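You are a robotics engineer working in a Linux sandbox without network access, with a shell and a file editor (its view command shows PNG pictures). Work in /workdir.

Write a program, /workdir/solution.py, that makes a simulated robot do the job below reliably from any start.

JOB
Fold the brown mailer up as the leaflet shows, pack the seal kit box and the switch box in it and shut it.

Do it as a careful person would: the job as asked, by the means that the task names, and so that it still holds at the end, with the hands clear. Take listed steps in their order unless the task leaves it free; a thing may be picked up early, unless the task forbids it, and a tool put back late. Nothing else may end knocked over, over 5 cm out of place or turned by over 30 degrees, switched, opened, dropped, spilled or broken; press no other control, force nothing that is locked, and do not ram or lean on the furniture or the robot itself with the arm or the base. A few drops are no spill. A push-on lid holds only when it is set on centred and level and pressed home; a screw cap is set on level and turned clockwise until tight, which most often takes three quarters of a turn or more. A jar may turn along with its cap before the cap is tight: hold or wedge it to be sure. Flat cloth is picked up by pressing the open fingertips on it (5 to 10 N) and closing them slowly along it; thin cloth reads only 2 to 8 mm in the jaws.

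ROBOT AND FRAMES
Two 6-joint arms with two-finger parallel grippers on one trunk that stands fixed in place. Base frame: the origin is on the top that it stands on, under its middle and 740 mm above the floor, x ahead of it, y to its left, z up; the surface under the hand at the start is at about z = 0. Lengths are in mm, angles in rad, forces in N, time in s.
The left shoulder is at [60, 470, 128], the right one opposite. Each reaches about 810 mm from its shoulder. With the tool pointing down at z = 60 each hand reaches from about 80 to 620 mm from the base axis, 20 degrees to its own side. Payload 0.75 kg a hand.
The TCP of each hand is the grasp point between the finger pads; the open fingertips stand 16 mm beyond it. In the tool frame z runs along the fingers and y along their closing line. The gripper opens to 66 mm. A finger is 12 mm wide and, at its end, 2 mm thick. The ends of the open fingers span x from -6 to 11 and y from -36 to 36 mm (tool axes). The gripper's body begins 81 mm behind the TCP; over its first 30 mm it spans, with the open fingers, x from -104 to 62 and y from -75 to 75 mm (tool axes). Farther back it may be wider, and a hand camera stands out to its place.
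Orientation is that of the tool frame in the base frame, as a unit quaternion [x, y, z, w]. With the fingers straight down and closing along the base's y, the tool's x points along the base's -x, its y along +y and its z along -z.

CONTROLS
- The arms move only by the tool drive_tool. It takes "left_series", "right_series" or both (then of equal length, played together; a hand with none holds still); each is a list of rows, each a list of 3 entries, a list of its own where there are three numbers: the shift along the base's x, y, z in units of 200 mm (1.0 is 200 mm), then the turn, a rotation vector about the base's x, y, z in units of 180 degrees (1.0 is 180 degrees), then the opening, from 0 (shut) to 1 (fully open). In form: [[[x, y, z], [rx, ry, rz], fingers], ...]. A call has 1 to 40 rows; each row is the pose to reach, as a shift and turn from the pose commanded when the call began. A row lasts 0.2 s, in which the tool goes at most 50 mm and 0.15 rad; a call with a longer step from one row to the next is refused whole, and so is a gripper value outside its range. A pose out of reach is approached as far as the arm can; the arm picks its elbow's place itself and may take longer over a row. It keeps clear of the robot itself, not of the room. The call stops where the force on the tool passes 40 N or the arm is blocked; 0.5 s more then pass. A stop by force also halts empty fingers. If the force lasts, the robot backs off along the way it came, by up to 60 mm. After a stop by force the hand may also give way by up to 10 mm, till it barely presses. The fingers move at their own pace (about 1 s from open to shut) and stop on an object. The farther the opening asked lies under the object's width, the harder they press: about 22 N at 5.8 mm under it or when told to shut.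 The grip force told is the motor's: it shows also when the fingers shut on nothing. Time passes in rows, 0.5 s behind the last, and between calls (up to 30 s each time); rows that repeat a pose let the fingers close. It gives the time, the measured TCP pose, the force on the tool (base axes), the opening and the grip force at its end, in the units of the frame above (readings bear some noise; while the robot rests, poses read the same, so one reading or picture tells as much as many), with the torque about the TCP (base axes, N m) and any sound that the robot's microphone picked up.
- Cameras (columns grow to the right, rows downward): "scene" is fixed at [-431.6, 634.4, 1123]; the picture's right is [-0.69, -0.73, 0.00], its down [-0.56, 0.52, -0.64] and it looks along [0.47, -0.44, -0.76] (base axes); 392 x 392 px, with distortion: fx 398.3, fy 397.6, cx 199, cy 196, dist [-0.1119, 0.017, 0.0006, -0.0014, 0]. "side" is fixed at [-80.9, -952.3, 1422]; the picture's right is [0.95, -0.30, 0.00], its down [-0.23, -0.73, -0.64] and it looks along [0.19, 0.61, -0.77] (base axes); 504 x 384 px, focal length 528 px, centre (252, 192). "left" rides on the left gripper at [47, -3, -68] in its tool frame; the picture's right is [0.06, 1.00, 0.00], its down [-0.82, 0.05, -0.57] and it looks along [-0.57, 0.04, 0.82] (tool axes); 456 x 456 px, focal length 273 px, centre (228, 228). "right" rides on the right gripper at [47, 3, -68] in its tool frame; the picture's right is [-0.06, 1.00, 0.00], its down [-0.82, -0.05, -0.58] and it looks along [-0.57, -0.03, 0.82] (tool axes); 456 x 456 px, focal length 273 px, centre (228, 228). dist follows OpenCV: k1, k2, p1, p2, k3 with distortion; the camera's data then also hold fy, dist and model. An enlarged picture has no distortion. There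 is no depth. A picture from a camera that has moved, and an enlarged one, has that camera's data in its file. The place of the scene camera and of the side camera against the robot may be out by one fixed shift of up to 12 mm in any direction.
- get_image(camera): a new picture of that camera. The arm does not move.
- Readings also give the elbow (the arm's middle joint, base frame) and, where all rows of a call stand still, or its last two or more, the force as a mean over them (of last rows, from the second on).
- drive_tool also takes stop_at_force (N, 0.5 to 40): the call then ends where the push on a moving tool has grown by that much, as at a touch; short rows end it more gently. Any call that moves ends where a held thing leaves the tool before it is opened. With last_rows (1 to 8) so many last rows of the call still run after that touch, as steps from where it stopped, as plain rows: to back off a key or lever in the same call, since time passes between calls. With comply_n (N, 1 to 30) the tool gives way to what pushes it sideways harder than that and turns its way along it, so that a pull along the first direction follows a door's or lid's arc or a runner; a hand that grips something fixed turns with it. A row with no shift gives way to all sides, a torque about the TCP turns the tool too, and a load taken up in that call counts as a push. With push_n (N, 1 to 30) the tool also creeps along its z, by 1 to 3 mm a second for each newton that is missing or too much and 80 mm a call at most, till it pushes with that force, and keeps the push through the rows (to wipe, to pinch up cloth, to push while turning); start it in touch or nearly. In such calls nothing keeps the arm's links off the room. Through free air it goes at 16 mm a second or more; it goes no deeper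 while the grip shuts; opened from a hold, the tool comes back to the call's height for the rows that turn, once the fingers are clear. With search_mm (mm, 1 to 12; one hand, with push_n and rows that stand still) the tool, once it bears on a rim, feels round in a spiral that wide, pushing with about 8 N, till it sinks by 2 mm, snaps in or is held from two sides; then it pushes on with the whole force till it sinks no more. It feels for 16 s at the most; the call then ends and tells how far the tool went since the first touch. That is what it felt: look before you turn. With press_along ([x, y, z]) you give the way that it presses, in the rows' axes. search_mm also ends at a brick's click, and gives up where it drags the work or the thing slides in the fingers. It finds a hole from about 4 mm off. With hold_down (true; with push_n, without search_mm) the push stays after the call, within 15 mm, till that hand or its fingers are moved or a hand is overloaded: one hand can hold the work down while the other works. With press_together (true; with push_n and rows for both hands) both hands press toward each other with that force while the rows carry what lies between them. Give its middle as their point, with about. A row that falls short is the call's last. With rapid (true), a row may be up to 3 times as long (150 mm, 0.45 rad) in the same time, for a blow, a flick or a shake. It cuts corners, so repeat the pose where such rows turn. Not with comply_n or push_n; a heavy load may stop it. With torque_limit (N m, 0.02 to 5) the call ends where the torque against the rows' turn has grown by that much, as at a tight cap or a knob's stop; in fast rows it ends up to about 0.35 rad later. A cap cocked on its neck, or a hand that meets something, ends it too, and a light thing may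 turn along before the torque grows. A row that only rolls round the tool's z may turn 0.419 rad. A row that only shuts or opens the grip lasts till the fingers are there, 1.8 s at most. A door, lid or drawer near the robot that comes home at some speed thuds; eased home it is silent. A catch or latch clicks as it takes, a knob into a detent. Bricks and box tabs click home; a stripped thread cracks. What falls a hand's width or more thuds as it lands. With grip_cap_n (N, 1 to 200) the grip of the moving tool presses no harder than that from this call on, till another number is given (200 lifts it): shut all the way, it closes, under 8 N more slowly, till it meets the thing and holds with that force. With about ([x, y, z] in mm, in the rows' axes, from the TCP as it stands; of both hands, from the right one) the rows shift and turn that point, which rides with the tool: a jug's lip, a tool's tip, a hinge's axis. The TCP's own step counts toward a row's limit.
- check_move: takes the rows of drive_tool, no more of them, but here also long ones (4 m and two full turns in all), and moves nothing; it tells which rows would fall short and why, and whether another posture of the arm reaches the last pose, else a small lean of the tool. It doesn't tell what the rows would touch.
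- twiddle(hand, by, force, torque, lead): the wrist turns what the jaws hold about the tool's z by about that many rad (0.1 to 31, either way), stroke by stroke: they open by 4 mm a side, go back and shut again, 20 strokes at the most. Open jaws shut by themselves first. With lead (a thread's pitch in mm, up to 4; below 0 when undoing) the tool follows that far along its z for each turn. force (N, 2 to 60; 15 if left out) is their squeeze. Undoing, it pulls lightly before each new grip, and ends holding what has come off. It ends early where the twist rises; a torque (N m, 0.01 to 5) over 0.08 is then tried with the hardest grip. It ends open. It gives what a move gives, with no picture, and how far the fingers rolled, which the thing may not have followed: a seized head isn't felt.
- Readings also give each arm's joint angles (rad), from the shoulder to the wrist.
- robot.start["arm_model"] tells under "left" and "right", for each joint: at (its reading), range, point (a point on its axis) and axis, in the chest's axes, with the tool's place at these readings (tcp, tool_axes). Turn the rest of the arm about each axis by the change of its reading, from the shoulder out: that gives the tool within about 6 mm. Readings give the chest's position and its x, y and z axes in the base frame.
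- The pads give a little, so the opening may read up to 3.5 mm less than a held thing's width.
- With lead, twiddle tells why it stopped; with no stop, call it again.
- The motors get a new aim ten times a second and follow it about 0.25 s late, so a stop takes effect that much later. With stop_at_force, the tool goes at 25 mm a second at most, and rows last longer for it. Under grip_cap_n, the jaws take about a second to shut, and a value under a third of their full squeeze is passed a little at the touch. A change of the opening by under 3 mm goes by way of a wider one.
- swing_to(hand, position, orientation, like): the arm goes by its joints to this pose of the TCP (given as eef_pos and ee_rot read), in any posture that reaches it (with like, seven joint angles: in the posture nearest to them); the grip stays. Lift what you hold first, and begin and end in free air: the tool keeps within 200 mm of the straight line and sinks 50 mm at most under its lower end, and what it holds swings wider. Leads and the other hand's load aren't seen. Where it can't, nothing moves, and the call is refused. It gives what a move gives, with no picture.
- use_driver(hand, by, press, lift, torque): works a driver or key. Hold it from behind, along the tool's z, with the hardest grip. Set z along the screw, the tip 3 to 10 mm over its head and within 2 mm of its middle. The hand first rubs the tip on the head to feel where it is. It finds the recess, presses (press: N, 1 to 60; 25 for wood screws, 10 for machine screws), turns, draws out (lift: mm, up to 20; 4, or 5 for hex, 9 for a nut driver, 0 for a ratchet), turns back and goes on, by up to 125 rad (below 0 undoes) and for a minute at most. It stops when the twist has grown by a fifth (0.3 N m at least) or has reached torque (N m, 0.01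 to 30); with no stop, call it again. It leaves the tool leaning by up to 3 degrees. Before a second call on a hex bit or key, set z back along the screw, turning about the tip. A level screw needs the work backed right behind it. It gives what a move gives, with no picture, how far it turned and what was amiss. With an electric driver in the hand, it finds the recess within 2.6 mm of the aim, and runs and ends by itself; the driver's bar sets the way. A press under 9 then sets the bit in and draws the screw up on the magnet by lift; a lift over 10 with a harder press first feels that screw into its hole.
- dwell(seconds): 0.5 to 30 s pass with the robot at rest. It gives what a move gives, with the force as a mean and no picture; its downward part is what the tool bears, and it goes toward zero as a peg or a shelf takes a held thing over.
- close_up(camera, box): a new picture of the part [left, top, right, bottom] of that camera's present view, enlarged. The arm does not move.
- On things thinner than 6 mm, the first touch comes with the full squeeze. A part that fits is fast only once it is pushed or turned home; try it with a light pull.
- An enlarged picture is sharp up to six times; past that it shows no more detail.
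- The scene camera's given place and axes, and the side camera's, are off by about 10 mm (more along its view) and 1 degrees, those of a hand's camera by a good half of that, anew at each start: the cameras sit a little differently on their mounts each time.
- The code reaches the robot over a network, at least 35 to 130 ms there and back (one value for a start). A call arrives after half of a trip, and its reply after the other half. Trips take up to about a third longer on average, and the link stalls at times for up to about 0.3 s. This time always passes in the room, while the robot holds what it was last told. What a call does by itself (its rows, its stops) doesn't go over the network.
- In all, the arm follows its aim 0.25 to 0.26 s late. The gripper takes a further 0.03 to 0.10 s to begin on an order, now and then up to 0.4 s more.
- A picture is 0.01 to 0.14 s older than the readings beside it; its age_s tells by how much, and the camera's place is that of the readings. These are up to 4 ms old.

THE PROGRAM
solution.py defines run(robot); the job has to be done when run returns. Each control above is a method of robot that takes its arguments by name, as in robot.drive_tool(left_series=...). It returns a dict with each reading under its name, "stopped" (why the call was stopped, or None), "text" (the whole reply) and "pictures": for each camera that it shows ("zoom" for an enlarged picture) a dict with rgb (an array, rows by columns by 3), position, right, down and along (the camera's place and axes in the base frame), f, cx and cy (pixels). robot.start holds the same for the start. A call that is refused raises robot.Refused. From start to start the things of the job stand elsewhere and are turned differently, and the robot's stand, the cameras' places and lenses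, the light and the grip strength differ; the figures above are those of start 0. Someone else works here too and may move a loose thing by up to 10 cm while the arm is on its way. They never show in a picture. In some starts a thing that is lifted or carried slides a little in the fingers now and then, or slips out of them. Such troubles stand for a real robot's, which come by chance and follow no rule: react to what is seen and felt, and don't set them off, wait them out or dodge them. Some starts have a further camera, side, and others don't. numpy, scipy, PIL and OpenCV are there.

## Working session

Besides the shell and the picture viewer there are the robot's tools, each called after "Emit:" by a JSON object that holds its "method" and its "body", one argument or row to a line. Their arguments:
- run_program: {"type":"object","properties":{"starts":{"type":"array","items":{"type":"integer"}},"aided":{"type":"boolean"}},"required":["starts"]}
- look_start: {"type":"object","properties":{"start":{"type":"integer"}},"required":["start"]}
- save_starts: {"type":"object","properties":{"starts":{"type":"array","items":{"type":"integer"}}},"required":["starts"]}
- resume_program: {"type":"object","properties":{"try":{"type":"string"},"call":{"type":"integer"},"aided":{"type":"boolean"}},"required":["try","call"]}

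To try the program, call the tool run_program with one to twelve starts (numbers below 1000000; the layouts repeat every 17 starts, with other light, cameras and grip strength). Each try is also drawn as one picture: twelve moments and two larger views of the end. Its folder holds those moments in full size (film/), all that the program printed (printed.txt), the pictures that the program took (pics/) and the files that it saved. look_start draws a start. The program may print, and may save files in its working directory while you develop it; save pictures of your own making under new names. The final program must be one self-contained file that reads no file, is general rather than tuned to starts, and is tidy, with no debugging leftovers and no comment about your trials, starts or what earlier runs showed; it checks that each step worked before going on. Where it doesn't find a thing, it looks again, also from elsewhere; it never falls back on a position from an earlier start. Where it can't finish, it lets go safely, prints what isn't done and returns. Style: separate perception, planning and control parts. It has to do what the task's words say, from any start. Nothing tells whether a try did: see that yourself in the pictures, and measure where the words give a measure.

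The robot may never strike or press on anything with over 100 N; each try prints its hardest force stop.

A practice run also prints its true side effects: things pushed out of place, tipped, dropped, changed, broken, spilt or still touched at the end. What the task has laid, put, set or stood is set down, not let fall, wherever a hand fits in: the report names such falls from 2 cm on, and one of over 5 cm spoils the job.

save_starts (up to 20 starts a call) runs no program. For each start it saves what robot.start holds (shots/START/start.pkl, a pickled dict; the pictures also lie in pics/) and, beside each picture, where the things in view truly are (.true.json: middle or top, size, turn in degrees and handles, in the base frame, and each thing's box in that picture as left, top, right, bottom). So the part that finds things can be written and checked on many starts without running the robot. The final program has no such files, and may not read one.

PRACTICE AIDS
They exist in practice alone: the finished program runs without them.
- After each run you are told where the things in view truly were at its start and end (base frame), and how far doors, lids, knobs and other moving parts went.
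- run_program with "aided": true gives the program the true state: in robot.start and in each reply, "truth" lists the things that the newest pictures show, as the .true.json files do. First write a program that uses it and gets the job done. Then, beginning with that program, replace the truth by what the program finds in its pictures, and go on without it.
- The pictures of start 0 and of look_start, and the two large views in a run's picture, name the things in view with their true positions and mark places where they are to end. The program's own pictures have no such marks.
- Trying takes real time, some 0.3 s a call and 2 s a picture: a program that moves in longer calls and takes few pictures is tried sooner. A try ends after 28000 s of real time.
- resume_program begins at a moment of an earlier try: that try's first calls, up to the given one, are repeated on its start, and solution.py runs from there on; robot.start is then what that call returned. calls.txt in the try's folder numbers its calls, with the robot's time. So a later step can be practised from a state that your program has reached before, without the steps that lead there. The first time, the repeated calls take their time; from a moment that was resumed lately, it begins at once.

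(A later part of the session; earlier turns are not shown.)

```bash
cd /workdir; ls; wc -l src/*.py; cat src/60_vision.py
```

```text
cal.pkl
dev
dev2
fits.pkl
pics
runs
shots
solution.py
src
start0
tools
view
   113 src/10_geometry.py
   119 src/20_mailer.py
   138 src/30_arm.py
   171 src/40_planner.py
   167 src/50_motion.py
   437 src/60_vision.py
   194 src/65_eyes.py
   293 src/70_paths.py
   651 src/80_job.py
  2283 total

# =============================================================== perception

SLOTS = [rectangle(19.5 * e, 45.5 * e, 89 * s, 94.5 * s) for e in (1, -1) for s in (1, -1)]
BOX_SIZES = {'seal kit box': (100.0, 50.0, 20.0), 'switch box': (85.0, 45.0, 21.0)}
Box = namedtuple('Box', 'name x y yaw floor')
Matches = namedtuple('Matches', 'samples faces pixels normals weights score rims found')


def outline_samples(spacing):
    """Points along all panels' outlines: the panel's number, the place, and the way out of the panel."""
    rows = []
    for number, panel in enumerate(PANELS.values()):
        for outline, sense in [(panel.outline, 1)] + [(slot, -1) for slot in SLOTS if panel.parent is None]:
            corners = np.array(outline, np.float32)
            sense *= np.sign(cv2.contourArea(corners, oriented=True))
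            for a, b in zip(corners, np.roll(corners, -1, 0)):
                count, out = int(np.linalg.norm(b - a) / spacing), sense * unit((b[1] - a[1], a[0] - b[0], 0))
                rows += [(number, *(a + (b - a) * (k + 0.5) / count), CARD / 2, *out) for k in range(count)]
    rows = np.array(rows)
    return rows[:, 0].astype(int), rows[:, 1:4], rows[:, 4:]


def panel_masks():
    masks = np.array([distances == 0 for distances in PANEL_DISTANCES.values()])
    for (u0, v0), _, (u1, v1), _ in np.round(SLOTS).astype(int) + 400:
        masks[0, min(u0, u1):max(u0, u1), min(v0, v1):max(v0, v1)] = False
    return masks


EDGE_PANEL, EDGE_POINT, EDGE_OUT = outline_samples(4.5)
PANEL_MASKS = panel_masks()
FACE_SAMPLES = np.argwhere(PANEL_MASKS[:, ::14, 1::14]) * (1, 14, 14) - (0, 400, 399)


def panel_frames(mailer):
    R, t = zip(*map(mailer.frame, PANELS))
    return np.array(R), np.array(t)


def placed_points(frames, panels, points):
    return np.einsum('nij,nj->ni', frames[0][panels], points) + frames[1][panels]


def face_points(mailer):
    """Points spread over all panels."""
    flat = np.column_stack([FACE_SAMPLES[:, 1:], np.full(len(FACE_SAMPLES), CARD / 2)])
    return placed_points(panel_frames(mailer), FACE_SAMPLES[:, 0], flat)


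def first_hits(frames, origin, through):
    """The first panel on each ray through a point, and how far along it is hit (1 is at the point)."""
    R, t = frames
    start = np.einsum('pj,pjk->pk', origin - t, R)[:, None]
    heading = (through - origin) @ R
    along = (CARD / 2 - start[..., 2]) / (heading[..., 2] + 1e-9)
    u, v = (np.clip(start[..., k] + along * heading[..., k] + 400.5, 0, 799).astype(int) for k in (0, 1))
    along[~PANEL_MASKS[np.arange(len(R))[:, None], u, v] | (along < 0)] = np.inf
    return along.argmin(0), along.min(0)


def box_corners(box):
    length, width, height = BOX_SIZES[box.name]
    corners = cuboid((-length / 2, length / 2), (-width / 2, width / 2), (0, height))
    return corners @ yawed(box.yaw).T + (box.x, box.y, box.floor)


def sampled(picture, pixels, smooth=True):
    where = (pixels if pixels.ndim == 3 else pixels[:, None]).astype(np.float32) - 0.5
    values = cv2.remap(picture, where, None, cv2.INTER_LINEAR if smooth else cv2.INTER_NEAREST)
    return values.reshape(pixels.shape[:-1])


UNSEEN, TABLE, BROWN, ORANGE, BLUE, PALE, GLARE = range(7)
BOX_COLOURS = {'seal kit box': ORANGE, 'switch box': BLUE}


class View:
    """A picture, sorted by colour, with the pinhole camera that took it.

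    The robot counts as UNSEEN. GLARE is overexposed, and may be card as well as something white.
    """

    def __init__(self, picture, position, axes):
        self.position, self.axes = position, axes
        self.f, self.centre = picture['f'], np.array([picture['cx'], picture['cy']])
        r, g, b = cv2.split(cv2.GaussianBlur(picture['rgb'].astype(np.float32), (0, 0), 0.8))
        self.warmth, self.light = r - b, np.log(r + g + b + 15)
        red, yellow = (r - g) / (r + g + b + 15), (g - b) / (r + g + b + 15)
        self.tints = {ORANGE: red, BLUE: -red - yellow}
        self.kinds = np.full(r.shape, PALE, np.uint8)
        self.kinds[(yellow - red > 0.08) & (yellow > 0.012) & (red < -0.025) & (2 * g - r - b > 20)] = TABLE
        self.kinds[(r > 244) & (g > 240)] = GLARE
        self.kinds[(red > -0.003) & (r - b > 14) & ((yellow > 0.04) & (red + yellow > 0.06) | (r > 244) & (g - b > 16))] = BROWN
        ruddy = (yellow < 0.72 * red) | (red > np.where(r > 240, 0.08, 0.135))
        self.kinds[(red > 0.06) & (yellow > 0.25 * red) & ruddy] = ORANGE
        self.kinds[(red + yellow < -0.17) & ((b > 70) | (yellow < -0.1))] = BLUE
        dark = ((self.kinds == PALE) & (r + g + b < 390)).astype(np.uint8)
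        dark = cv2.dilate(cv2.morphologyEx(dark, cv2.MORPH_OPEN, np.ones((7, 7))), np.ones((5, 5)))
        self.kinds[dark > 0] = UNSEEN

    def project(self, points):
        local = (points - self.position) @ self.axes
        return np.clip(self.centre + self.f * local[..., :2] / np.maximum(local[..., 2:], 1e-3), -9e3, 9e3)

    def kinds_at(self, points):
        """What the picture shows at each of the points."""
        return sampled(self.kinds, self.project(points), smooth=False)

    def match(self, mailer, reach):
        """Pair the visible edges of a mailer with the nearest edges in the picture, up to `reach` pixels off.

        A rim is an edge with no card behind it; the others show as a change of shade.
        """
        frames = panel_frames(mailer)
        axes, points = frames[0][EDGE_PANEL], placed_points(frames, EDGE_PANEL, EDGE_POINT)
        out, up, sight = np.einsum('nij,nj->ni', axes, EDGE_OUT), axes[:, :, 2], points - self.position
        distance = np.linalg.norm(sight, axis=1)
        across = np.cross(sight, np.cross(up, out))
        across *= (np.sign((across * out).sum(1)) / np.linalg.norm(across, axis=1))[:, None]
        beside = points + across * (CARD / 2 + 2.5 * distance / self.f)[:, None]
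        behind, depth = first_hits(frames, self.position, beside)
        gap, rim = (depth - 1) * distance, np.isinf(depth)
        level = (np.abs((frames[0][behind, :, 2] * up).sum(1)) > 0.85) & (np.abs(gap) < 25)
        seen = ((first_hits(frames, self.position, points)[1] - 1) * distance > -4) & ~level & (gap > -15)
        faces = -np.sign((sight * up).sum(1)) * np.where((sight * out).sum(1) < 0, CARD / 6, CARD / 2)
        pixels = self.project(points + up * faces[:, None])
        seen &= sampled(self.kinds, pixels, smooth=False) != UNSEEN
        samples = np.flatnonzero(seen)
        if not len(samples):
            return Matches(samples, samples, np.zeros((0, 2)), np.zeros((0, 2)), samples, 0.0, samples, samples)
        pixels, rim = pixels[seen], rim[seen]
        along = (self.project(points + np.cross(up, out)) - self.project(points))[seen]
        normals = along[:, ::-1] * (1, -1) / (np.linalg.norm(along, axis=1) + 1e-9)[:, None]
        normals *= np.sign(((self.project(beside) - self.project(points))[seen] * normals).sum(1))[:, None]
        offsets, strength = self.steps(pixels, normals, rim, reach)
        found = strength > 0.25
        astray = np.isin(sampled(self.kinds, pixels - normals * (reach + 1), smooth=False), (TABLE, PALE))
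        gain = strength * np.exp(-(offsets / reach) ** 2)
        score = (np.where(rim, gain - 0.4, 0.6 * gain - 0.15) - 0.6 * (astray & ~found)).sum()
        return Matches(samples[found], faces[seen][found], (pixels + normals * offsets[:, None])[found], normals[found],
                       (strength * np.where(rim, 1.0, 0.3))[found], score, samples[rim], samples[rim & found])

    def steps(self, pixels, normals, rim, reach):
        """The offset and strength (0 to 1) of the likeliest edge on a short line across each pixel."""
        offsets = np.arange(-reach - 3, reach + 4)
        lines = pixels[:, None] + normals[:, None] * offsets[:, None]
        kinds = sampled(self.kinds, lines + normals[:, None] / 2, smooth=False)
        warmth, light = sampled(self.warmth, lines), sampled(self.light, lines)
        fall = np.where(rim[:, None], (warmth[:, 1:-3] - warmth[:, 3:-1]) / 26,
                        np.abs(light[:, 1:-3] - light[:, 3:-1]) / 0.22)
        before, here, after = fall[:, :-2], fall[:, 1:-1], fall[:, 2:]
        inside, outside = kinds[:, :-6], kinds[:, 5:-1]
        fits = (((inside == BROWN) | (inside == GLARE)) & (outside != UNSEEN)
                & (((outside != BROWN) == rim[:, None]) | (outside == GLARE)))
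        peaks = np.where(fits & (here >= before) & (here >= after), here, 0.0)
        offsets = offsets[3:-3] + 0.5 * (before - after) / np.minimum(before - 2 * here + after, -1e-6)
        best = (np.minimum(peaks, 1.5) * np.exp(-np.minimum(offsets / reach, 9) ** 2)).argmax(1)
        rows = np.arange(len(best))
        return np.clip(offsets[rows, best], -reach, reach), np.minimum(peaks[rows, best], 1.0)

    def misses(self, frames, matches):
        """How far (pixels) each matched edge lies from its partner in the picture."""
        points = EDGE_POINT[matches.samples] + np.outer(matches.faces, UP)
        pixels = self.project(placed_points(frames, EDGE_PANEL[matches.samples], points))
        return ((pixels - matches.pixels) * matches.normals).sum(1)

    def align(self, mailer, slack):
        """Move the camera till the flat blank fits; how well that is known, or None if it does not fit."""
        seen, real = face_points(locate(mailer, [self], 70, 9)), face_points(mailer)
        shown = self.kinds_at(seen) != UNSEEN
        if np.count_nonzero(shown) < 40:
            return None
        rays = [(points[shown] - self.position) / np.linalg.norm(points[shown] - self.position, axis=1)[:, None]
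                for points in (real, seen)]
        self.axes = axes = Rotation.align_vectors(*rays)[0].as_matrix() @ self.axes
        frames, position = panel_frames(mailer), self.position
        spread, x = np.repeat([0.08, slack], 3), np.zeros(6)

        def misses(x):
            self.axes, self.position = rotation(x[:3]) @ axes, position + x[3:]
            return self.misses(frames, matches)

        for reach in (16, 12, 8, 6, 4, 3, 2):
            matches = self.match(mailer, reach)
            x, information = settle(misses, matches.weights, x, np.zeros(6), spread, reach / 3)
            close = np.count_nonzero(np.abs(misses(x)) < 1)
        return information if close > max(60, 0.5 * len(matches.rims)) else None


def settle(misses, weights, x, mean, spread, scale, rounds=2):
    """Robust least squares for x, whose entries may stray from their mean by about their spread.

    Misses well over `scale` hardly count. Gives x and its information matrix.
    """
    for _ in range(rounds):
        r = misses(x)
        J = np.column_stack([(misses(x + step) - r) * 1e3 for step in np.diag(spread / 1e3)])
        w = weights / (1 + (r / scale) ** 2) ** 2 / scale ** 2
        information = J.T @ (J * w[:, None]) + np.eye(len(x))
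        x = x - spread * np.linalg.solve(information, J.T @ (w * r) + (x - mean) / spread)
    return x, information / np.outer(spread, spread)


def sheet(x, y, z):
    return np.stack(np.broadcast_arrays(x[:, None], y[None, :], z), axis=-1)


def locate(mailer, views, shift, turn, cell=5.0):
    """The place, within a shift and turn, where the mailer covers most card and least else."""
    points, n = face_points(mailer.placed(0, 0, 0)), int(shift / cell)
    margin = int(np.hypot(points[:, 0], points[:, 1]).max() / cell) + 2
    offsets, levels = np.arange(-n - margin, n + margin + 1) * cell, np.round(points[:, 2] / 8).astype(int)
    votes = np.array([0, -1, 1, 0, 0, -1, 0.1], np.float32)
    layers = {k: sum(votes[view.kinds_at(sheet(mailer.x + offsets, mailer.y + offsets, 8.0 * k + 1))] for view in views)
              for k in set(levels)}
    best = (-np.inf,)
    for yaw in mailer.yaw + np.arange(-turn, turn + 1, 3.0):
        cells = np.round(points @ yawed(yaw).T / cell).astype(int) + margin
        score = sum(layers[k][i:i + 2 * n + 1, j:j + 2 * n + 1] for k, (i, j, _) in zip(levels, cells))
        i, j = np.unravel_index(score.argmax(), score.shape)
        best = max(best, (score[i, j], mailer.x + (i - n) * cell, mailer.y + (j - n) * cell, wrapped(yaw)))
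    return mailer.placed(*best[1:])


def refined(mailer, views, reaches):
    """The nearest state of the mailer whose edges lie on those in the pictures."""
    def state(x):
        return Mailer(*x[:3], dict(zip(CREASES, x[3:])))

    def misses(x):
        frames = panel_frames(state(x))
        sunk = np.minimum(placed_points(frames, EDGE_PANEL[::4], EDGE_POINT[::4])[:, 2] - CARD / 2, 0)
        return np.concatenate([view.misses(frames, m) for view, m in zip(views, matches)] + [0.3 * sunk])

    mean = x = np.array([mailer.x, mailer.y, mailer.yaw] + [mailer[name] for name in CREASES])
    spread = np.array([10.0, 10.0, 5.0] + [0.7 if name.endswith('top') else 2.0 for name in CREASES])
    for reach in reaches:
        matches = [view.match(state(x), reach) for view in views]
        weights = np.concatenate([m.weights for m in matches] + [np.full(len(EDGE_PANEL[::4]), 30.0)])
        x, _ = settle(misses, weights, x, mean, spread, reach / 2.5)
    return state(x)


def likeness(mailer, views, reach):
    return sum(view.match(mailer, reach).score for view in views)


def scanned(mailer, views, crease):
    """The mailer with one crease at the angle that fits the pictures best."""
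    step = 3.0 if crease in ('back', 'lid') else 6.0
    angles = np.arange(0, 92 if crease.endswith('outer') else 136, step)
    states = [mailer] + [squared(mailer.bent({crease: angle})) for angle in angles]
    return max(states, key=lambda state: likeness(state, views, 6) + 3 * (state is mailer))


def share_found(mailer, views):
    """The share of the mailer's rims that the pictures show where they should be."""
    matches = [view.match(mailer, 3) for view in views]
    return sum(len(m.found) for m in matches) / max(sum(len(m.rims) for m in matches), 60)


def fitted(guesses, views, doubtful):
    """The state of the mailer that the pictures show, sought from the best of some guesses.

    Creases that are nearly flat, or locked by a rolled wall, are taken to be just so unless seen otherwise.
    """
    def improved(state, creases, turn=33):
        state = squared(state.bent({name: 0 for name in CREASES if abs(state[name]) < 8}))
        state = squared(refined(locate(state, views, 120 + turn // 2, turn), views, (10, 6)))
        for crease in creases:
            if crease.endswith('outer') or crease not in locked(state):
                state = scanned(state, views, crease)
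        return squared(refined(state, views, (6, 4, 3, 3)))

    def fit(state):
        return likeness(state, views, 4)

    best = max((improved(guess, doubtful) for guess in guesses), key=fit)
    if share_found(best, views) < 0.68:
        best = max(best, *(improved(guess, doubtful, 180) for guess in guesses), key=fit)
    for _ in range(2):
        if share_found(best, views) < 0.68:
            best = max(best, improved(best, CREASES), key=fit)
    return best


def is_elsewhere(mailer, views):
    other = refined(locate(mailer, views, 120, 33), views, (10, 6, 4))
    far = np.hypot(other.x - mailer.x, other.y - mailer.y) > 14 or abs(wrapped(other.yaw - mailer.yaw)) > 7
    return far and share_found(other, views) > max(0.5, share_found(mailer, views) + 0.2)


def outline_of(view, box):
    """The box as the camera would see it, from 0 to 1."""
    picture = np.zeros(view.kinds.shape, np.uint8)
    corners = np.round((view.project(box_corners(box)) - 0.5) * 16).astype(np.int32)
    cv2.fillConvexPoly(picture, cv2.convexHull(corners), 255, cv2.LINE_AA, 4)
    return picture.astype(np.float32) / 255


def spot_box(name, views, cells, floor):
    """The cell over which the pictures show most of a box's colour, if any does."""
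    kinds = np.array([view.kinds_at(cells + (floor + 18) * UP) for view in views])
    share = (kinds == BOX_COLOURS[name]).sum(0) / ((kinds != UNSEEN).sum(0) + 0.5)
    share = cv2.GaussianBlur(share.astype(np.float32), (0, 0), 20 / np.linalg.norm(cells[1, 0] - cells[0, 0]))
    x, y, _ = cells[np.unravel_index(share.argmax(), share.shape)]
    return Box(name, x, y, 0.0, floor) if share.max() > 0.06 else None


def rim_contrast(view, box):
    """How much of the box's outline has more of its colour just inside than just outside."""
    corners, total = cv2.convexHull(view.project(box_corners(box)).astype(np.float32))[:, 0], 0.0
    for a, b in zip(corners, np.roll(corners, -1, 0)):
        length = min(np.linalg.norm(b - a), 2000)
        pixels, out = np.linspace(a, b, int(length / 2) + 2), (b - a)[::-1] * (1.2, -1.2) / (length + 1e-6)
        inside, outside = (sampled(view.tints[BOX_COLOURS[box.name]], pixels + k * out) for k in (-1, 1))
        total += (np.tanh((inside - outside) / 0.1) * (inside > 0.09)).mean() * length
    return total


def climbed(box, score, steps):
    for step in steps:
        box = max((box._replace(x=box.x + step * i, y=box.y + step * j, yaw=box.yaw + step * k)
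                   for i, j, k in product((0, -1, 1), repeat=3)), key=score)
    return box


def hidden_by(mailer, view, height):
    """The pixels in which the mailer hides what lies at a height."""
    rows, columns = view.kinds.shape
    pixels = sheet(np.arange(2, columns, 4.0) - view.centre[0], np.arange(2, rows, 4.0) - view.centre[1], view.f)
    rays = pixels.reshape(-1, 3) @ view.axes.T
    through = view.position + rays * (height - view.position[2]) / np.minimum(rays[:, 2:], -1)
    hidden = first_hits(panel_frames(mailer), view.position, through)[1] < 1
    return cv2.resize(hidden.reshape(pixels.shape[:2]).T.astype(np.uint8), (columns, rows)) > 0


def fit_box(guess, view, mailer):
    """The box near the guess whose outline best covers its colour, print and glare; None if there is none.

    Glare makes orange look brown, so brown hardly counts against an orange box.
    """
    colour = BOX_COLOURS[guess.name]
    votes = np.array([0, -1, -0.1 if colour == ORANGE else -1, -1, -1, 0.7, 0.7], np.float32)
    votes[colour] = 1
    votes = votes[view.kinds]
    votes[hidden_by(mailer, view, box_corners(guess)[:, 2].max()) & (view.kinds == BROWN)] = 0

    def cover(box):
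        return float((outline_of(view, box) * votes).sum())

    def contrast(box):
        return rim_contrast(view, box)

    box = max((climbed(guess._replace(yaw=yaw), cover, (12, 12, 8, 8, 4, 4)) for yaw in range(0, 180, 30)), key=cover)
    box = climbed(box, cover, (4, 2, 2, 1))
    for _ in range(2):
        box = climbed(box, contrast, (1, 0.5))
        box = max((box._replace(x=box.x + d * cos(box.yaw), y=box.y + d * sin(box.yaw)) for d in np.arange(-14, 14.1, 0.5)),
                  key=contrast)
    inside = (outline_of(view, box) > 0.5) & (votes != 0)
    return box if inside.any() and np.mean(votes[inside] == -1) < 0.2 and np.mean(view.kinds[inside] == colour) > 0.08 else None


class Table:
    """The table top and what stands on it, carved out of pictures: space is empty where table shows through it."""
    CELL, TALLEST = 10.0, 290.0
    CELLS = sheet(np.arange(-400, 850, CELL), np.arange(-850, 850, CELL), 0.0)

    def __init__(self, views, blank):
        empty = self.shows_table(views, self.CELLS) | self.near(face_points(blank), 25)
        self.top = np.zeros(empty.shape, np.uint8)
        solid = cv2.morphologyEx(empty.astype(np.uint8), cv2.MORPH_OPEN, np.ones((5, 5)))
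        cv2.fillConvexPoly(self.top, cv2.convexHull(cv2.findNonZero(solid)), 1)
        robot = self.near([shoulder(hand) for hand in SIGN], 170) | self.near([(0, 0, 0)], 70)
        standing = cv2.morphologyEx((self.top & ~empty & ~robot).astype(np.uint8), cv2.MORPH_OPEN, np.ones((3, 3))) > 0
        self.heights = np.zeros(empty.shape)
        for z in np.arange(self.CELL, self.TALLEST + 1, self.CELL):
            self.heights[standing] = z
            if standing.any():
                standing[standing] = ~self.shows_table(views, self.CELLS[standing] + z * UP)
        self.lean_leaflet_back(blank)
        self.boxes, self.distances = {}, None
        self.update()

    def lean_leaflet_back(self, blank):
        """The leaflet, by far the largest thing, leans back from its foot; the pictures cannot show that."""
        _, labels, stats, _ = cv2.connectedComponentsWithStats((self.heights > 0).astype(np.uint8))
        for label in 1 + np.flatnonzero(stats[1:, cv2.CC_STAT_AREA] > 500):
            cells = labels == label
            points = self.CELLS[cells] - blank.at(0, 0, 0)
            bearing = np.degrees(np.arctan2(*points.mean(0)[1::-1]))
            depths = [points @ yawed(bearing + turn)[:, 0] for turn in range(-45, 46)]
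            depth = max((d - np.percentile(d, 1) for d in depths), key=lambda d: np.count_nonzero(d < 25))
            self.heights[cells] = np.minimum(self.heights[cells], 15 + 2.2 * np.maximum(depth, 0))

    @staticmethod
    def shows_table(views, points):
        return sum(view.kinds_at(points) == TABLE for view in views) > (len(views) > 12)

    def near(self, points, distance):
        return cKDTree(np.array(points)[:, :2]).query(self.CELLS[..., :2])[0] < distance

    def under(self, box, margin):
        return self.near(surface_points(box_corners(box), 8), margin)

    def note(self, box):
        """A loose box lies here now."""
        self.heights[self.under(box, 35) & (self.heights < 100)] = 0
        self.boxes[box.name] = box
        self.update()

    def without(self, *names):
        table = copy(self)
        table.boxes = {name: box for name, box in self.boxes.items() if name not in names}
        table.update()
        return table

    def update(self):
        heights = self.heights.copy()
        for box in self.boxes.values():
            heights[self.under(box, 3)] = box_corners(box)[:, 2].max()
        levels = np.arange(0, self.TALLEST + 100, self.CELL)
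        self.distances = distance_transform_edt(levels >= heights[..., None]).astype(np.float32) * self.CELL

    def index(self, points):
        return ((points - self.CELLS[0, 0]) / self.CELL).T

    def room(self, points):
        """The least distance from the points to a thing on the table."""
        distances = map_coordinates(self.distances, self.index(points), order=1, mode='nearest')
        return distances.min() - self.CELL / 2 - 0.5 * np.count_nonzero(distances < 2)

    def carries(self, points):
        """Whether the table top lies under all the points."""
        return map_coordinates(self.top, self.index(points)[:2], order=0).all()
```

```bash
cd /workdir; cat src/65_eyes.py src/70_paths.py
```

```text
CAMERA_IN_TOOL = np.array([47.0, 0.0, -68.0])
ARM_ERROR_SPREAD = np.array([0.03, 0.01, 0.01, 0.05, 0.05, 0.05] + [0.01] * 3 + [6] * 3 + [0.005] * 3 + [6, 6, 2])


def camera_of(picture):
    axes = np.column_stack([picture['right'], picture['down'], picture['along']])
    return np.array(picture['position'], float), Rotation.from_matrix(axes).as_matrix()


def view_way(target, distance, elevation, bearing, roll=0.0):
    """The hand's camera looks at a target past the open fingers."""
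    body = np.array([cos(elevation) * cos(bearing), cos(elevation) * sin(bearing), sin(elevation)])
    R = aim(body, -UP) @ yawed(roll) @ rot_y(np.radians(24))
    return way(np.asarray(target) + distance * body, R, FULL_GAP, None, CAMERA_IN_TOOL)


class Eyes:
    """Takes the pictures, and knows where each camera truly is."""

    def __init__(self, rig):
        self.rig, self.planner = rig, rig.planner
        pictures = rig.robot.start['pictures']
        self.whole = {name: pictures[name] for name in ('scene', 'side') if name in pictures}
        self.fixed = {name: camera_of(picture) for name, picture in self.whole.items()}
        self.mounts = {}
        for hand in SIGN:
            (P, R), (position, axes) = linkage(hand, rig.joints(hand))[:2], camera_of(pictures[hand])
            self.mounts[hand] = (R.T @ (position - P), R.T @ axes)

    def hand_camera(self, hand, q, errors):
        (P, R), (offset, axes) = self.rig.arms[hand].pose(q, errors), self.mounts[hand]
        return P + R @ (offset + errors[9:12]), R @ rotation(errors[6:9]) @ axes

    def hand_view(self, hand):
        self.rig.call('dwell', seconds=0.6)
        picture = self.rig.robot.get_image(camera=hand)['pictures'][hand]
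        return View(picture, *self.hand_camera(hand, self.rig.joints(hand), self.rig.arms[hand].errors))

    def fixed_view(self, name, points=None):
        """An enlarged picture of some points, or of all that the camera sees."""
        whole = self.whole[name]
        size = np.array(whole['rgb'].shape[1::-1])
        low, high = np.zeros(2), size
        if points is not None:
            pixels = View(whole, *self.fixed[name]).project(points)
            low, high = np.clip(pixels.min(0) - 20, 0, size - 60), np.clip(pixels.max(0) + 20, 60, size)
        reply = self.rig.robot.close_up(camera=name, box=[int(edge) for edge in (*low, *high)])
        return View(reply['pictures']['zoom'], *self.fixed[name])

    def watch(self, hand, ways, mailer):
        """A picture from the first of the waypoints that the hand has room for."""
        other = self.planner.other_arm(hand)
        rooms = [min(25, *self.planner.margins(hand, [w._replace(mailer=mailer)], False, (), other).values())
                 for w in ways]
        if max(rooms) < 5:
            raise Mishap(f'the {hand} hand has no room to look')
        self.rig.travel(hand, ways[int(np.argmax(rooms))], False, mailer)
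        self.rig.open(hand)
        return self.hand_view(hand)

    def survey(self, turn):
        """Pictures of the whole table, with both hands high above it."""
        views = []
        for bearing in (1.1 + turn, 0.1 + turn):
            for hand in SIGN:
                self.rig.open(hand)
                self.rig.rise(hand, bearing)
            views += [self.hand_view(hand) for hand in SIGN]
            views += [self.fixed_view(name) for name in self.fixed]
        return views

    def calibration_postures(self, hand, blank, count):
        """Postures, as unlike as can be, from which the hand's camera sees much of the blank's outline."""
        arm, other = self.rig.arms[hand], self.planner.other_arm(hand)
        outline = placed_points(panel_frames(blank), EDGE_PANEL, EDGE_POINT)
        outline = outline[np.isinf(first_hits(panel_frames(blank), blank.at(0, 0, 900), outline + 4 * EDGE_OUT @ blank.axes.T)[1])]
        random, postures = np.random.default_rng(0), []
        for _ in range(2500):
            u, v, *pose = random.uniform((-40, -120, 230, 45, 0, -180), (230, 120, 400, 88, 360, 180))
            w = view_way(blank.at(u, v, 0), *pose)
            q = arm.joints(w.P, w.R, False)
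            if q is None or abs(q[3]) > 1.7 or not 0.6 < q[2] < 2.4 or w.P[0] < 70:
                continue
            position, axes = self.hand_camera(hand, q, arm.errors)
            x, y, z = ((outline - position) @ axes).T
            shown = np.count_nonzero((np.abs(x) < 0.8 * z) & (y > -0.8 * z) & (y < 0.7 * z - 1.3 * np.minimum(np.abs(x), 0.6 * z)))
            if shown > 210 and min(self.planner.margins(hand, [w], False, (), other).values()) > 35:
                postures.append(q)
        if len(postures) < count:
            raise Mishap(f'the {hand} hand cannot look at the blank')
        chosen, left = [arm.q], np.array(postures)
        for _ in range(count):
            spacing = np.min([np.linalg.norm((left - q) * (2, 2, 2, 1, 1, 0.6), axis=1) for q in chosen], axis=0)
            chosen.append(left[spacing.argmax()])
        tour = [chosen.pop(0)]
        while chosen:
            tour.append(chosen.pop(int(np.argmin([np.abs(q - tour[-1]).max() for q in chosen]))))
        return tour[1:]

    def solve_arms(self, shots, blank):
        """Set the arms' errors from the cameras' places relative to the blank; gives the blank's true place."""
        def errors(x, hand):
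            return x[3:21] if hand == 'left' else x[21:]

        def misses(x):
            moved = Mailer(*x[:3])
            turn, out = blank.axes @ moved.axes.T, []
            for hand, q, view, whitening in shots:
                position, axes = self.hand_camera(hand, q, errors(x, hand))
                position = blank.at(0, 0, 0) + turn @ (position - moved.at(0, 0, 0))
                out.append(whitening @ np.r_[rotvec(view.axes @ (turn @ axes).T), view.position - position])
            return np.concatenate(out)

        mean = x = np.r_[blank.x, blank.y, blank.yaw, np.zeros(36)]
        for scale in (300, 60, 15, 6, 3):
            x, _ = settle(misses, np.full(6 * len(shots), scale ** 2), x, mean,
                          np.r_[50, 50, 10, ARM_ERROR_SPREAD, ARM_ERROR_SPREAD], scale)
        if np.median(np.abs(misses(x))) > 2.5:
            raise Mishap('the pictures of the blank do not agree')
        for hand, arm in self.rig.arms.items():
            arm.errors = errors(x, hand)
        return Mailer(*x[:3])

    def calibrate(self, attempt):
        """Find the flat blank, and use it as a target to find the errors of arms and cameras."""
        views = self.survey(-0.25 * attempt)
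        blank = locate(Mailer(200, 0, 0), views, 450, 180, 8.0)
        self.planner.table = Table(views, blank)
        shots, views = [], []
        for hand in SIGN:
            for q in self.calibration_postures(hand, blank, 14):
                try:
                    self.rig.travel_to(hand, q, None)
                except Mishap:
                    continue
                view = self.hand_view(hand)
                views.append((hand, self.rig.joints(hand), view))
                information = view.align(blank, 20)
                if information is not None:
                    noise = np.linalg.inv(information) + np.diag([0.001 ** 2] * 3 + [0.3 ** 2] * 3)
                    shots.append((*views[-1], np.linalg.cholesky(np.linalg.inv(noise)).T))
            if sum(shot[0] == hand for shot in shots) < 8:
                raise Mishap(f'the {hand} camera did not see the blank well')
            self.rig.rise(hand, 0.1)
        blank = self.solve_arms(shots, blank)
        for name in list(self.fixed):
            view = self.fixed_view(name, face_points(blank))
            if view.align(blank, 12) is None or np.linalg.norm(view.position - self.fixed[name][0]) > 50:
                del self.fixed[name]
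            else:
                self.fixed[name] = (view.position, view.axes)
        for hand, q, view in views:
            view.position, view.axes = self.hand_camera(hand, q, self.rig.arms[hand].errors)
        views = [view for _, _, view in views] + self.survey(0.0)
        self.planner.table = Table(views, blank)
        return blank, views

    def mailer(self, guesses, doubtful=()):
        """The mailer as it is now; where the pictures are unclear, they are taken again from elsewhere."""
        guess, views = guesses[0], []
        points = face_points(guess)
        target = (*(points[:, :2].min(0) + points[:, :2].max(0)) / 2, 30.0)
        for bearings in ((100, 115, 85, 130, 70, 150), (135, 150, 70, 115, 100, 85), None):
            try:
                for hand, s in SIGN.items() if bearings else ():
                    ways = [view_way(target, distance, elevation, s * bearing)
                            for distance, elevation in ((430, 56), (450, 47), (400, 66)) for bearing in bearings]
                    views.append(self.watch(hand, ways, guess))
                views += [self.fixed_view(name, points) for name in self.fixed] if bearings else self.survey(0.0)
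            except Mishap as mishap:
                print(f'looking at the mailer: {mishap}')
                continue
            state = fitted(guesses, views, doubtful)
            if share_found(state, views) > 0.55:
                return state
        raise Mishap('the mailer is not where or how it should be')

    def has_moved(self, mailer):
        """Whether the fixed cameras show the mailer elsewhere than it was last seen."""
        views = [self.fixed_view(name, face_points(mailer)) for name in self.fixed]
        return bool(views) and is_elsewhere(mailer, views)

    def box(self, guess, mailer):
        """A close look from above at a box that was seen or left at about this place; None if it is not there."""
        hand = 'left' if guess.y > 0 else 'right'
        side = np.degrees(np.arctan2(*(shoulder(hand)[:2] - (guess.x, guess.y))[::-1]))
        ways = [view_way((guess.x, guess.y, guess.floor), 300, elevation, side + turn)
                for elevation in (72, 60, 48) for turn in (0, -30, 30, -60, 60, -110, 110, -150, 150)]
        view = self.watch(hand, ways, mailer)
        offsets = np.arange(-150, 150, 4.0)
        spot = spot_box(guess.name, [view], sheet(guess.x + offsets, guess.y + offsets, 0.0), guess.floor)
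        return spot and fit_box(spot, view, mailer)

# =============================================================== hand paths for the folds

Grasp = namedtuple('Grasp', 'panel point slant facing')


def pinch_way(mailer, grasp, gap=0.0):
    """The fingers pinch a panel at a point; the hand lies in the panel's plane, toward `slant`."""
    R, _ = mailer.frame(grasp.panel)
    body = np.array([cos(grasp.slant), sin(grasp.slant), 0.0])
    return way(mailer.point(grasp.panel, *grasp.point), R @ aim(body, grasp.facing * np.cross(UP, body)), gap, mailer)


def fold_ways(mailer, grasp, creases, keys, step=6.0):
    """The pinched panel is led through the key angles of the creases."""
    return [pinch_way(mailer.bent(dict(zip(creases, key))), grasp) for key in tween(keys, step)]


def ear_grasp(side, end, height, out, slant, facing=1):
    s, e = SIGN[side], END[end]
    return Grasp(f'{side} {end} ear', (e * (WALL_U + height), s * (EAR_V + out)),
                 np.degrees(np.arctan2(s * cos(slant), e * sin(slant))), facing * s * e)


WORK_PLACE = (288.0, 0.0, 0.0)
# Angles of an end wall and of the ear that it is led by.
LIFTING, BENDING = [(0, 48), (20, 40), (55, 18)], [(68, 11), (90, 0), (148, -16)]
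RAISING_TOUCHES = ['left wing', 'right wing'] + [f'{side} {end} ear' for side in SIGN for end in END]


def raising_ways(mailer, end, hand, slant, facing, step=6.0):
    """Ways that lift an end wall where it lies, that bend it over at the work place, and that stand it up.

    The place allows for the slide and turn that the bending gives the base.
    """
    grasp, creases = ear_grasp(hand, end, 34, 38, slant, facing), (end, f'{hand} {end} ear')
    placed = mailer.placed(WORK_PLACE[0] + 8 * END[end], WORK_PLACE[1], 4 * SIGN[hand] * END[end])
    return (fold_ways(mailer, grasp, creases, LIFTING, step), fold_ways(placed, grasp, creases, BENDING, step),
            fold_ways(placed, grasp, creases, BENDING[:0:-1], step))


def plan_raising(planner, mailer, end, hands=SIGN, slants=(32, 40, 50)):
    def path(*option):
        lifting, bending, _ = raising_ways(mailer, end, *option, 20)
        return [backed(lifting[0], 70)] + lifting + bending

    return planner.choose(product(hands, slants, (1, -1)), path, RAISING_TOUCHES)


def least_room(table, states):
    return min(table.room(face_points(state) + 10 * UP) for state in states)


def turning_pivot(table, blank):
    """The point of a blank that lies the wrong way round, about which it turns with the most room."""
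    def merit(pivot):
        off_middle = np.linalg.norm(blank.at(*pivot, 0) - (230, 0, 0))
        return min(least_room(table, blank.swivelling(pivot, -blank.yaw)[2:]), 15) - off_middle / 5

    return max(product((-20, 10, 40, 90), (0, -40, 40)), key=merit)


def starting_place(planner, blank):
    """The nearest place that the flat blank can be slid to, where a hand has room to raise its back wall."""
    def is_free(place):
        swept = blank.sliding_to(place)
        return (least_room(planner.table, swept[1:]) > min(15.0, least_room(planner.table, [blank]) - 2)
                and planner.table.carries(np.array([state.at(90, 0, 0) for state in swept])))

    here = (blank.x, blank.y, blank.yaw)
    places = [(x, y, blank.yaw) for x in range(60, 201, 20) for y in range(-175, 176, 25)]
    places.sort(key=lambda place: np.hypot(place[0] - blank.x, place[1] - blank.y))
    best = (-np.inf, here)
    for place in filter(lambda place: place == here or is_free(place), [here] + places):
        margin = plan_raising(planner, blank.placed(*place), 'back').margin
        if margin > (-7.5 if place == here else -2):
            return place
        best = max(best, (margin + 4 * (place == here), place))
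    return best[1]


def is_at(mailer, place, shift, turn):
    return np.hypot(mailer.x - place[0], mailer.y - place[1]) < shift and abs(wrapped(mailer.yaw - place[2])) < turn


def sliding_way(place, heading, lean, gap, mailer):
    """Both open fingertips stand on something flat; the hand leans toward its heading."""
    return way(place, yawed(heading) @ rot_y(np.radians(lean)) @ aim(UP, (1, 0, 0)), gap, mailer)


SPAN = 63.0


def span_way(mailer, ear, facing, tilt, outward, height, gap=SPAN):
    """One fingertip stands by a flat ear's crease, the other at its free edge; tilting lifts the edge."""
    s, e = PANELS[ear].outward[1], END[PANELS[ear].parent]
    R = mailer.axes @ aim((0, -s * sin(tilt), cos(tilt)), (facing, 0, 0))
    place = mailer.at(90 * e, s * (EAR_EDGE_V + outward - SPAN), height)
    return way(place, R, gap, mailer, fingertip(SPAN, s * facing))


def side_wall_state(mailer, side, outer, roll):
    return mailer.bent({f'{side} outer': outer, f'{side} top': roll / 2, f'{side} inner': roll / 2})


def flap_edge(mailer, side, u):
    return mailer.point(f'{side} inner', u, SIGN[side] * (INNER_V + 66), 0)


def turned_about(w, pivot, axis, angle):
    turn = rotation(np.radians(angle) * axis)
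    return w._replace(P=pivot + turn @ (w.P - pivot), R=turn @ w.R)


# Outer wall's angle, roll of the inner wall, the fingertip's distance from the inner wall's crease,
# the hand's elevation and its opening.
FLAP_UP = [(5, 2, 60, 42, 0), (14, 6, 58, 39, 0), (30, 14, 56, 34, 0), (56, 30, 56, 30, 0)]
ROLL_UP = [(22, 10, 56, 38, 0), (32, 14, 56, 34, 0), (46, 22, 56, 30, 0), (62, 36, 56, 31, 0)]
ROLL_OVER = [ROLL_UP[-1], (74, 55, 56, 37, 30), (80, 72, 52, 45, 66), (86, 90, 43, 53, 66)]
# Roll of the inner wall, the hand's elevation, and the outer fingertip's depth under the wall's top.
ROLL_DOWN = [(90, 53, 38), (108, 59, 41), (125, 67, 43), (145, 78, 45), (162, 88, 45)]
# Outer wall's angle, the hand's elevation, and the outer fingertip's depth under the wall's top.
PROPPING = [(38, 28, 12), (62, 33, 14), (88, 45, 24)]
WALL_TOP = 69.5


def side_axes(side, facing, lean, elevation):
    """The hand points in at a side wall. As it comes upright it leans, to keep the wrist off its limit."""
    R = aim((0, SIGN[side] * cos(elevation), sin(elevation)), (facing, 0, 0))
    return R @ rot_y(np.radians(lean * np.clip((elevation - 60) / 24, 0, 1)))


def roll_way(mailer, side, facing, lean, u, outer, roll, reach, elevation, gap):
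    """The upper finger leads the inner wall by its back; the lower one comes to lie on the outer wall."""
    s = SIGN[side]
    state = side_wall_state(mailer, side, outer, roll)
    R = side_axes(side, facing, lean, elevation)
    place = state.point(f'{side} inner', u, s * (INNER_V + reach), 0)
    return way(place, mailer.axes @ R, gap, state, fingertip(gap, s * facing))


def propping_way(mailer, side, facing, lean, u, outer, elevation, depth):
    """The lower fingertip lies on the outer wall of a side that has sprung back half rolled."""
    s, state = SIGN[side], side_wall_state(mailer, side, outer, 92)
    R = mailer.axes @ side_axes(side, facing, lean, elevation)
    return way(state.point(f'{side} outer', u, s * (TOP_V - depth), 0), R, FULL_GAP, state, fingertip(FULL_GAP, -s * facing))


def clamp_way(mailer, side, facing, lean, u, elevation, depth, gap, inward=0.0):
    """The outer fingertip lies on the upright outer wall, at a depth under its top."""
    s, R = SIGN[side], side_axes(side, facing, lean, elevation)
    place = mailer.at(u, s * (OUTER_V + CARD / 2 - inward), WALL_TOP - depth)
    return way(place, mailer.axes @ R, gap, mailer, fingertip(gap, -s * facing))


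def roll_down_way(mailer, side, facing, lean, u, roll, elevation, depth):
    """The two fingers close the inner wall against the outer one, which is kept firmly on its stop."""
    gap = (CARD / 2 + depth * sin(roll) - (INNER_V - TOP_V + CARD / 2) * cos(roll)) / sin(roll - elevation)
    state = side_wall_state(mailer, side, 90, roll)
    return clamp_way(state, side, facing, lean, u, elevation, depth, min(gap, FULL_GAP), 2.5)


def braced(mailer, side):
    """The mailer with its end walls held upright by the ears of one side."""
    return mailer.bent({'back': 91, 'front': 91, **{f'{side} {end} ear': 87 for end in END}})


def brace_way(mailer, side, slope, gap, lift=0.0):
    """The flanks of the open fingers lie on the top corners of both ears of one side, clear of the wing.

    The back wall is the harder one to draw up, so its corner gets more of the finger.
    """
    s, swing, flare = SIGN[side], 8, 17
    corners = [mailer.point(f'{side} {end} ear', 126.5 * e, 128 * s) for end, e in END.items()]
    flank = np.array([0, -s * sin(slope), cos(slope)])
    along = np.array([-sin(swing), s * cos(slope) * cos(swing), sin(slope) * cos(swing)])
    R = mailer.axes @ aim(along * cos(flare) + flank * sin(flare), -flank)
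    return way(np.mean(corners, 0) + mailer.axes @ (2.5, 0, lift), R, gap, mailer, TIP + (14.2, 0, -27))


def wing_grasp(side, height, out, slant, facing):
    s = SIGN[side]
    return Grasp(f'{side} wing', (LID_U + height, s * (WING_V + out)), s * (90 - slant), facing)


def tuck_grasp(side, slant, facing):
    return Grasp('tuck', (TUCK_U + 36, 58 * SIGN[side]), SIGN[side] * slant, facing)


# The lid's and the tuck's angle, how far the hand leans toward the front, and its room from the lid.
TUCKING = [(0, 52, -8, 30), (38, 66, -8, 8), (48, 84, 4, 2), (52, 104, 14, 0), (54, 116, 20, -1), (68, 112, 26, -1)]
SHUTTING = [(68, 26), (80, 18), (90, 12)]


def lid_state(mailer, lid, tuck):
    """The mailer with its lid at an angle from upright."""
    return mailer.bent({'lid': lid + 90 - mailer['back'], 'tuck': tuck})


def lid_axes(mailer, side, facing, lean, tilt):
    R = aim((-sin(tilt), 0, cos(tilt)), (0, facing, 0)) @ rot_y(np.radians(-lean * facing * SIGN[side]))
    return mailer.axes @ R


def tucking_way(mailer, side, facing, lean, lid, tuck, tilt, room):
    """The front fingertip lies on the tuck; the other closes in to meet the lid."""
    state, R = lid_state(mailer, lid, tuck), lid_axes(mailer, side, facing, lean, tilt)
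    place = state.point('tuck', TUCK_U + 36, 28 * SIGN[side], 0)
    normal = state.frame('lid')[0][:, 2]
    gap = (state.point('lid', TUCK_U, 0, 0) - place) @ normal / min(facing * R[:, 1] @ normal, -0.01)
    gap = min(gap + room, FULL_GAP)
    return way(place, R, gap, state, fingertip(gap, -facing))


def shutting_way(mailer, side, facing, lean, lid, tilt, gap=FULL_GAP):
    """The rear fingertip lies on the lid, near the tuck."""
    state, R = lid_state(mailer, lid, 178 - lid), lid_axes(mailer, side, facing, lean, tilt)
    return way(state.point('lid', TUCK_U - 28, 28 * SIGN[side], 0), R, gap, state, fingertip(gap, facing))


def is_packed(box, mailer):
    """Whether a box lies in the mailer, clear of where the wings and the tuck go."""
    u, v, _ = mailer.local(box_corners(box)).T
    return u.min() > -53 and u.max() < 64 and np.abs(v).max() < 82


def is_inside(box, mailer):
    """Whether a box lies between the mailer's standing walls, in whatever way."""
    u, v, _ = mailer.local((box.x, box.y, 0))
    return mailer['front'] > 64 and abs(u) < WALL_U and abs(v) < EAR_V


def carrying_courses(box, stops_of):
    """The hand's turn against a box, and the places that the box passes over; the first tells which way it turns."""
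    for turn in (0, 180):
        stops = stops_of(turn)
        for spin in wrapped(stops[0].yaw - box.yaw) + np.array([0, 360, -360]):
            if abs(spin) < 225:
                yield turn, [box._replace(x=(box.x + stops[0].x) / 2, y=(box.y + stops[0].y) / 2, yaw=box.yaw + spin / 2), *stops]


def box_way(box, turn, height, gap, mailer=None):
    """The fingers stand on either side of a box, across its width, their tips at a height over its floor."""
    R = aim(UP, (cos(box.yaw + turn), sin(box.yaw + turn), 0))
    return way((box.x, box.y, box.floor + height), R, gap, mailer, TIP + (14, 0, 0))


def shoulder_offset(box):
    """From the nearer shoulder to a box, seen from above."""
    return (box.x, box.y) - shoulder('left' if box.y > 0 else 'right')[:2]


def folding_zone(course):
    """Outlines of what the blank sweeps over on its course and on to the work place, and of the hands' room beside it."""
    states = course + [course[0].placed(*WORK_PLACE).bent({'back': 60})]
    swept = np.vstack([face_points(state) for state in states] + [cuboid((300, 700), (-140, 140), (0,))])
    beside = [cuboid((215, 295), (240 * s, 375 * s), (0,)) for s in SIGN.values()]
    return [cv2.convexHull(points[points[:, 2] < 60, :2].astype(np.float32)) for points in [swept] + beside]


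def clearance(box, zone):
    return min(-cv2.pointPolygonTest(outline, (x, y), True) for outline in zone for x, y, _ in box_corners(box))


def is_free_for(table, box, room):
    return table.carries(box_corners(box)) and table.room(surface_points(box_corners(box), 20)) > room


def parking_place(table, box, zone):
    """The nearest free place outside the zone, in easy reach of the hand on the box's side."""
    s = 1 if box.y > 0 else -1
    spots = [Box(box.name, x, s * y, 0.0, 0.0)
             for x in range(-40, 540, 20) for y in range(260, 800, 20)]
    spots = [spot for spot in spots if 250 < np.linalg.norm(shoulder_offset(spot)) < 480 and clearance(spot, zone) > 70]
    spots.sort(key=lambda spot: np.hypot(spot.x - box.x, spot.y - box.y))
    for spot in spots:
        if is_free_for(table, spot, 45):
            return spot
    raise Mishap(f'there is no place for the {box.name}')


def reachable_place(table, box):
    """Where a box that is too far or too near to be picked up can be slid to."""
    offset = shoulder_offset(box)
    radius = np.linalg.norm(offset)
    least = min(20.0, table.room(surface_points(box_corners(box), 20)) - 3)
    for share, turn in product((1, 0.6), (0, 20, -20, 40, -40, 60, -60)):
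        length = share * (min(490 - radius, -50) if radius > 380 else max(270 - radius, 50)) / cos(turn)
        dx, dy = yawed(turn)[:2, :2] @ offset * length / radius
        swept = [box._replace(x=box.x + k * dx, y=box.y + k * dy) for k in (0.25, 0.5, 0.75, 1)]
        if all(is_free_for(table, step, least) for step in swept):
            return swept[-1]
    raise Mishap(f'the {box.name} cannot be slid within reach')
```

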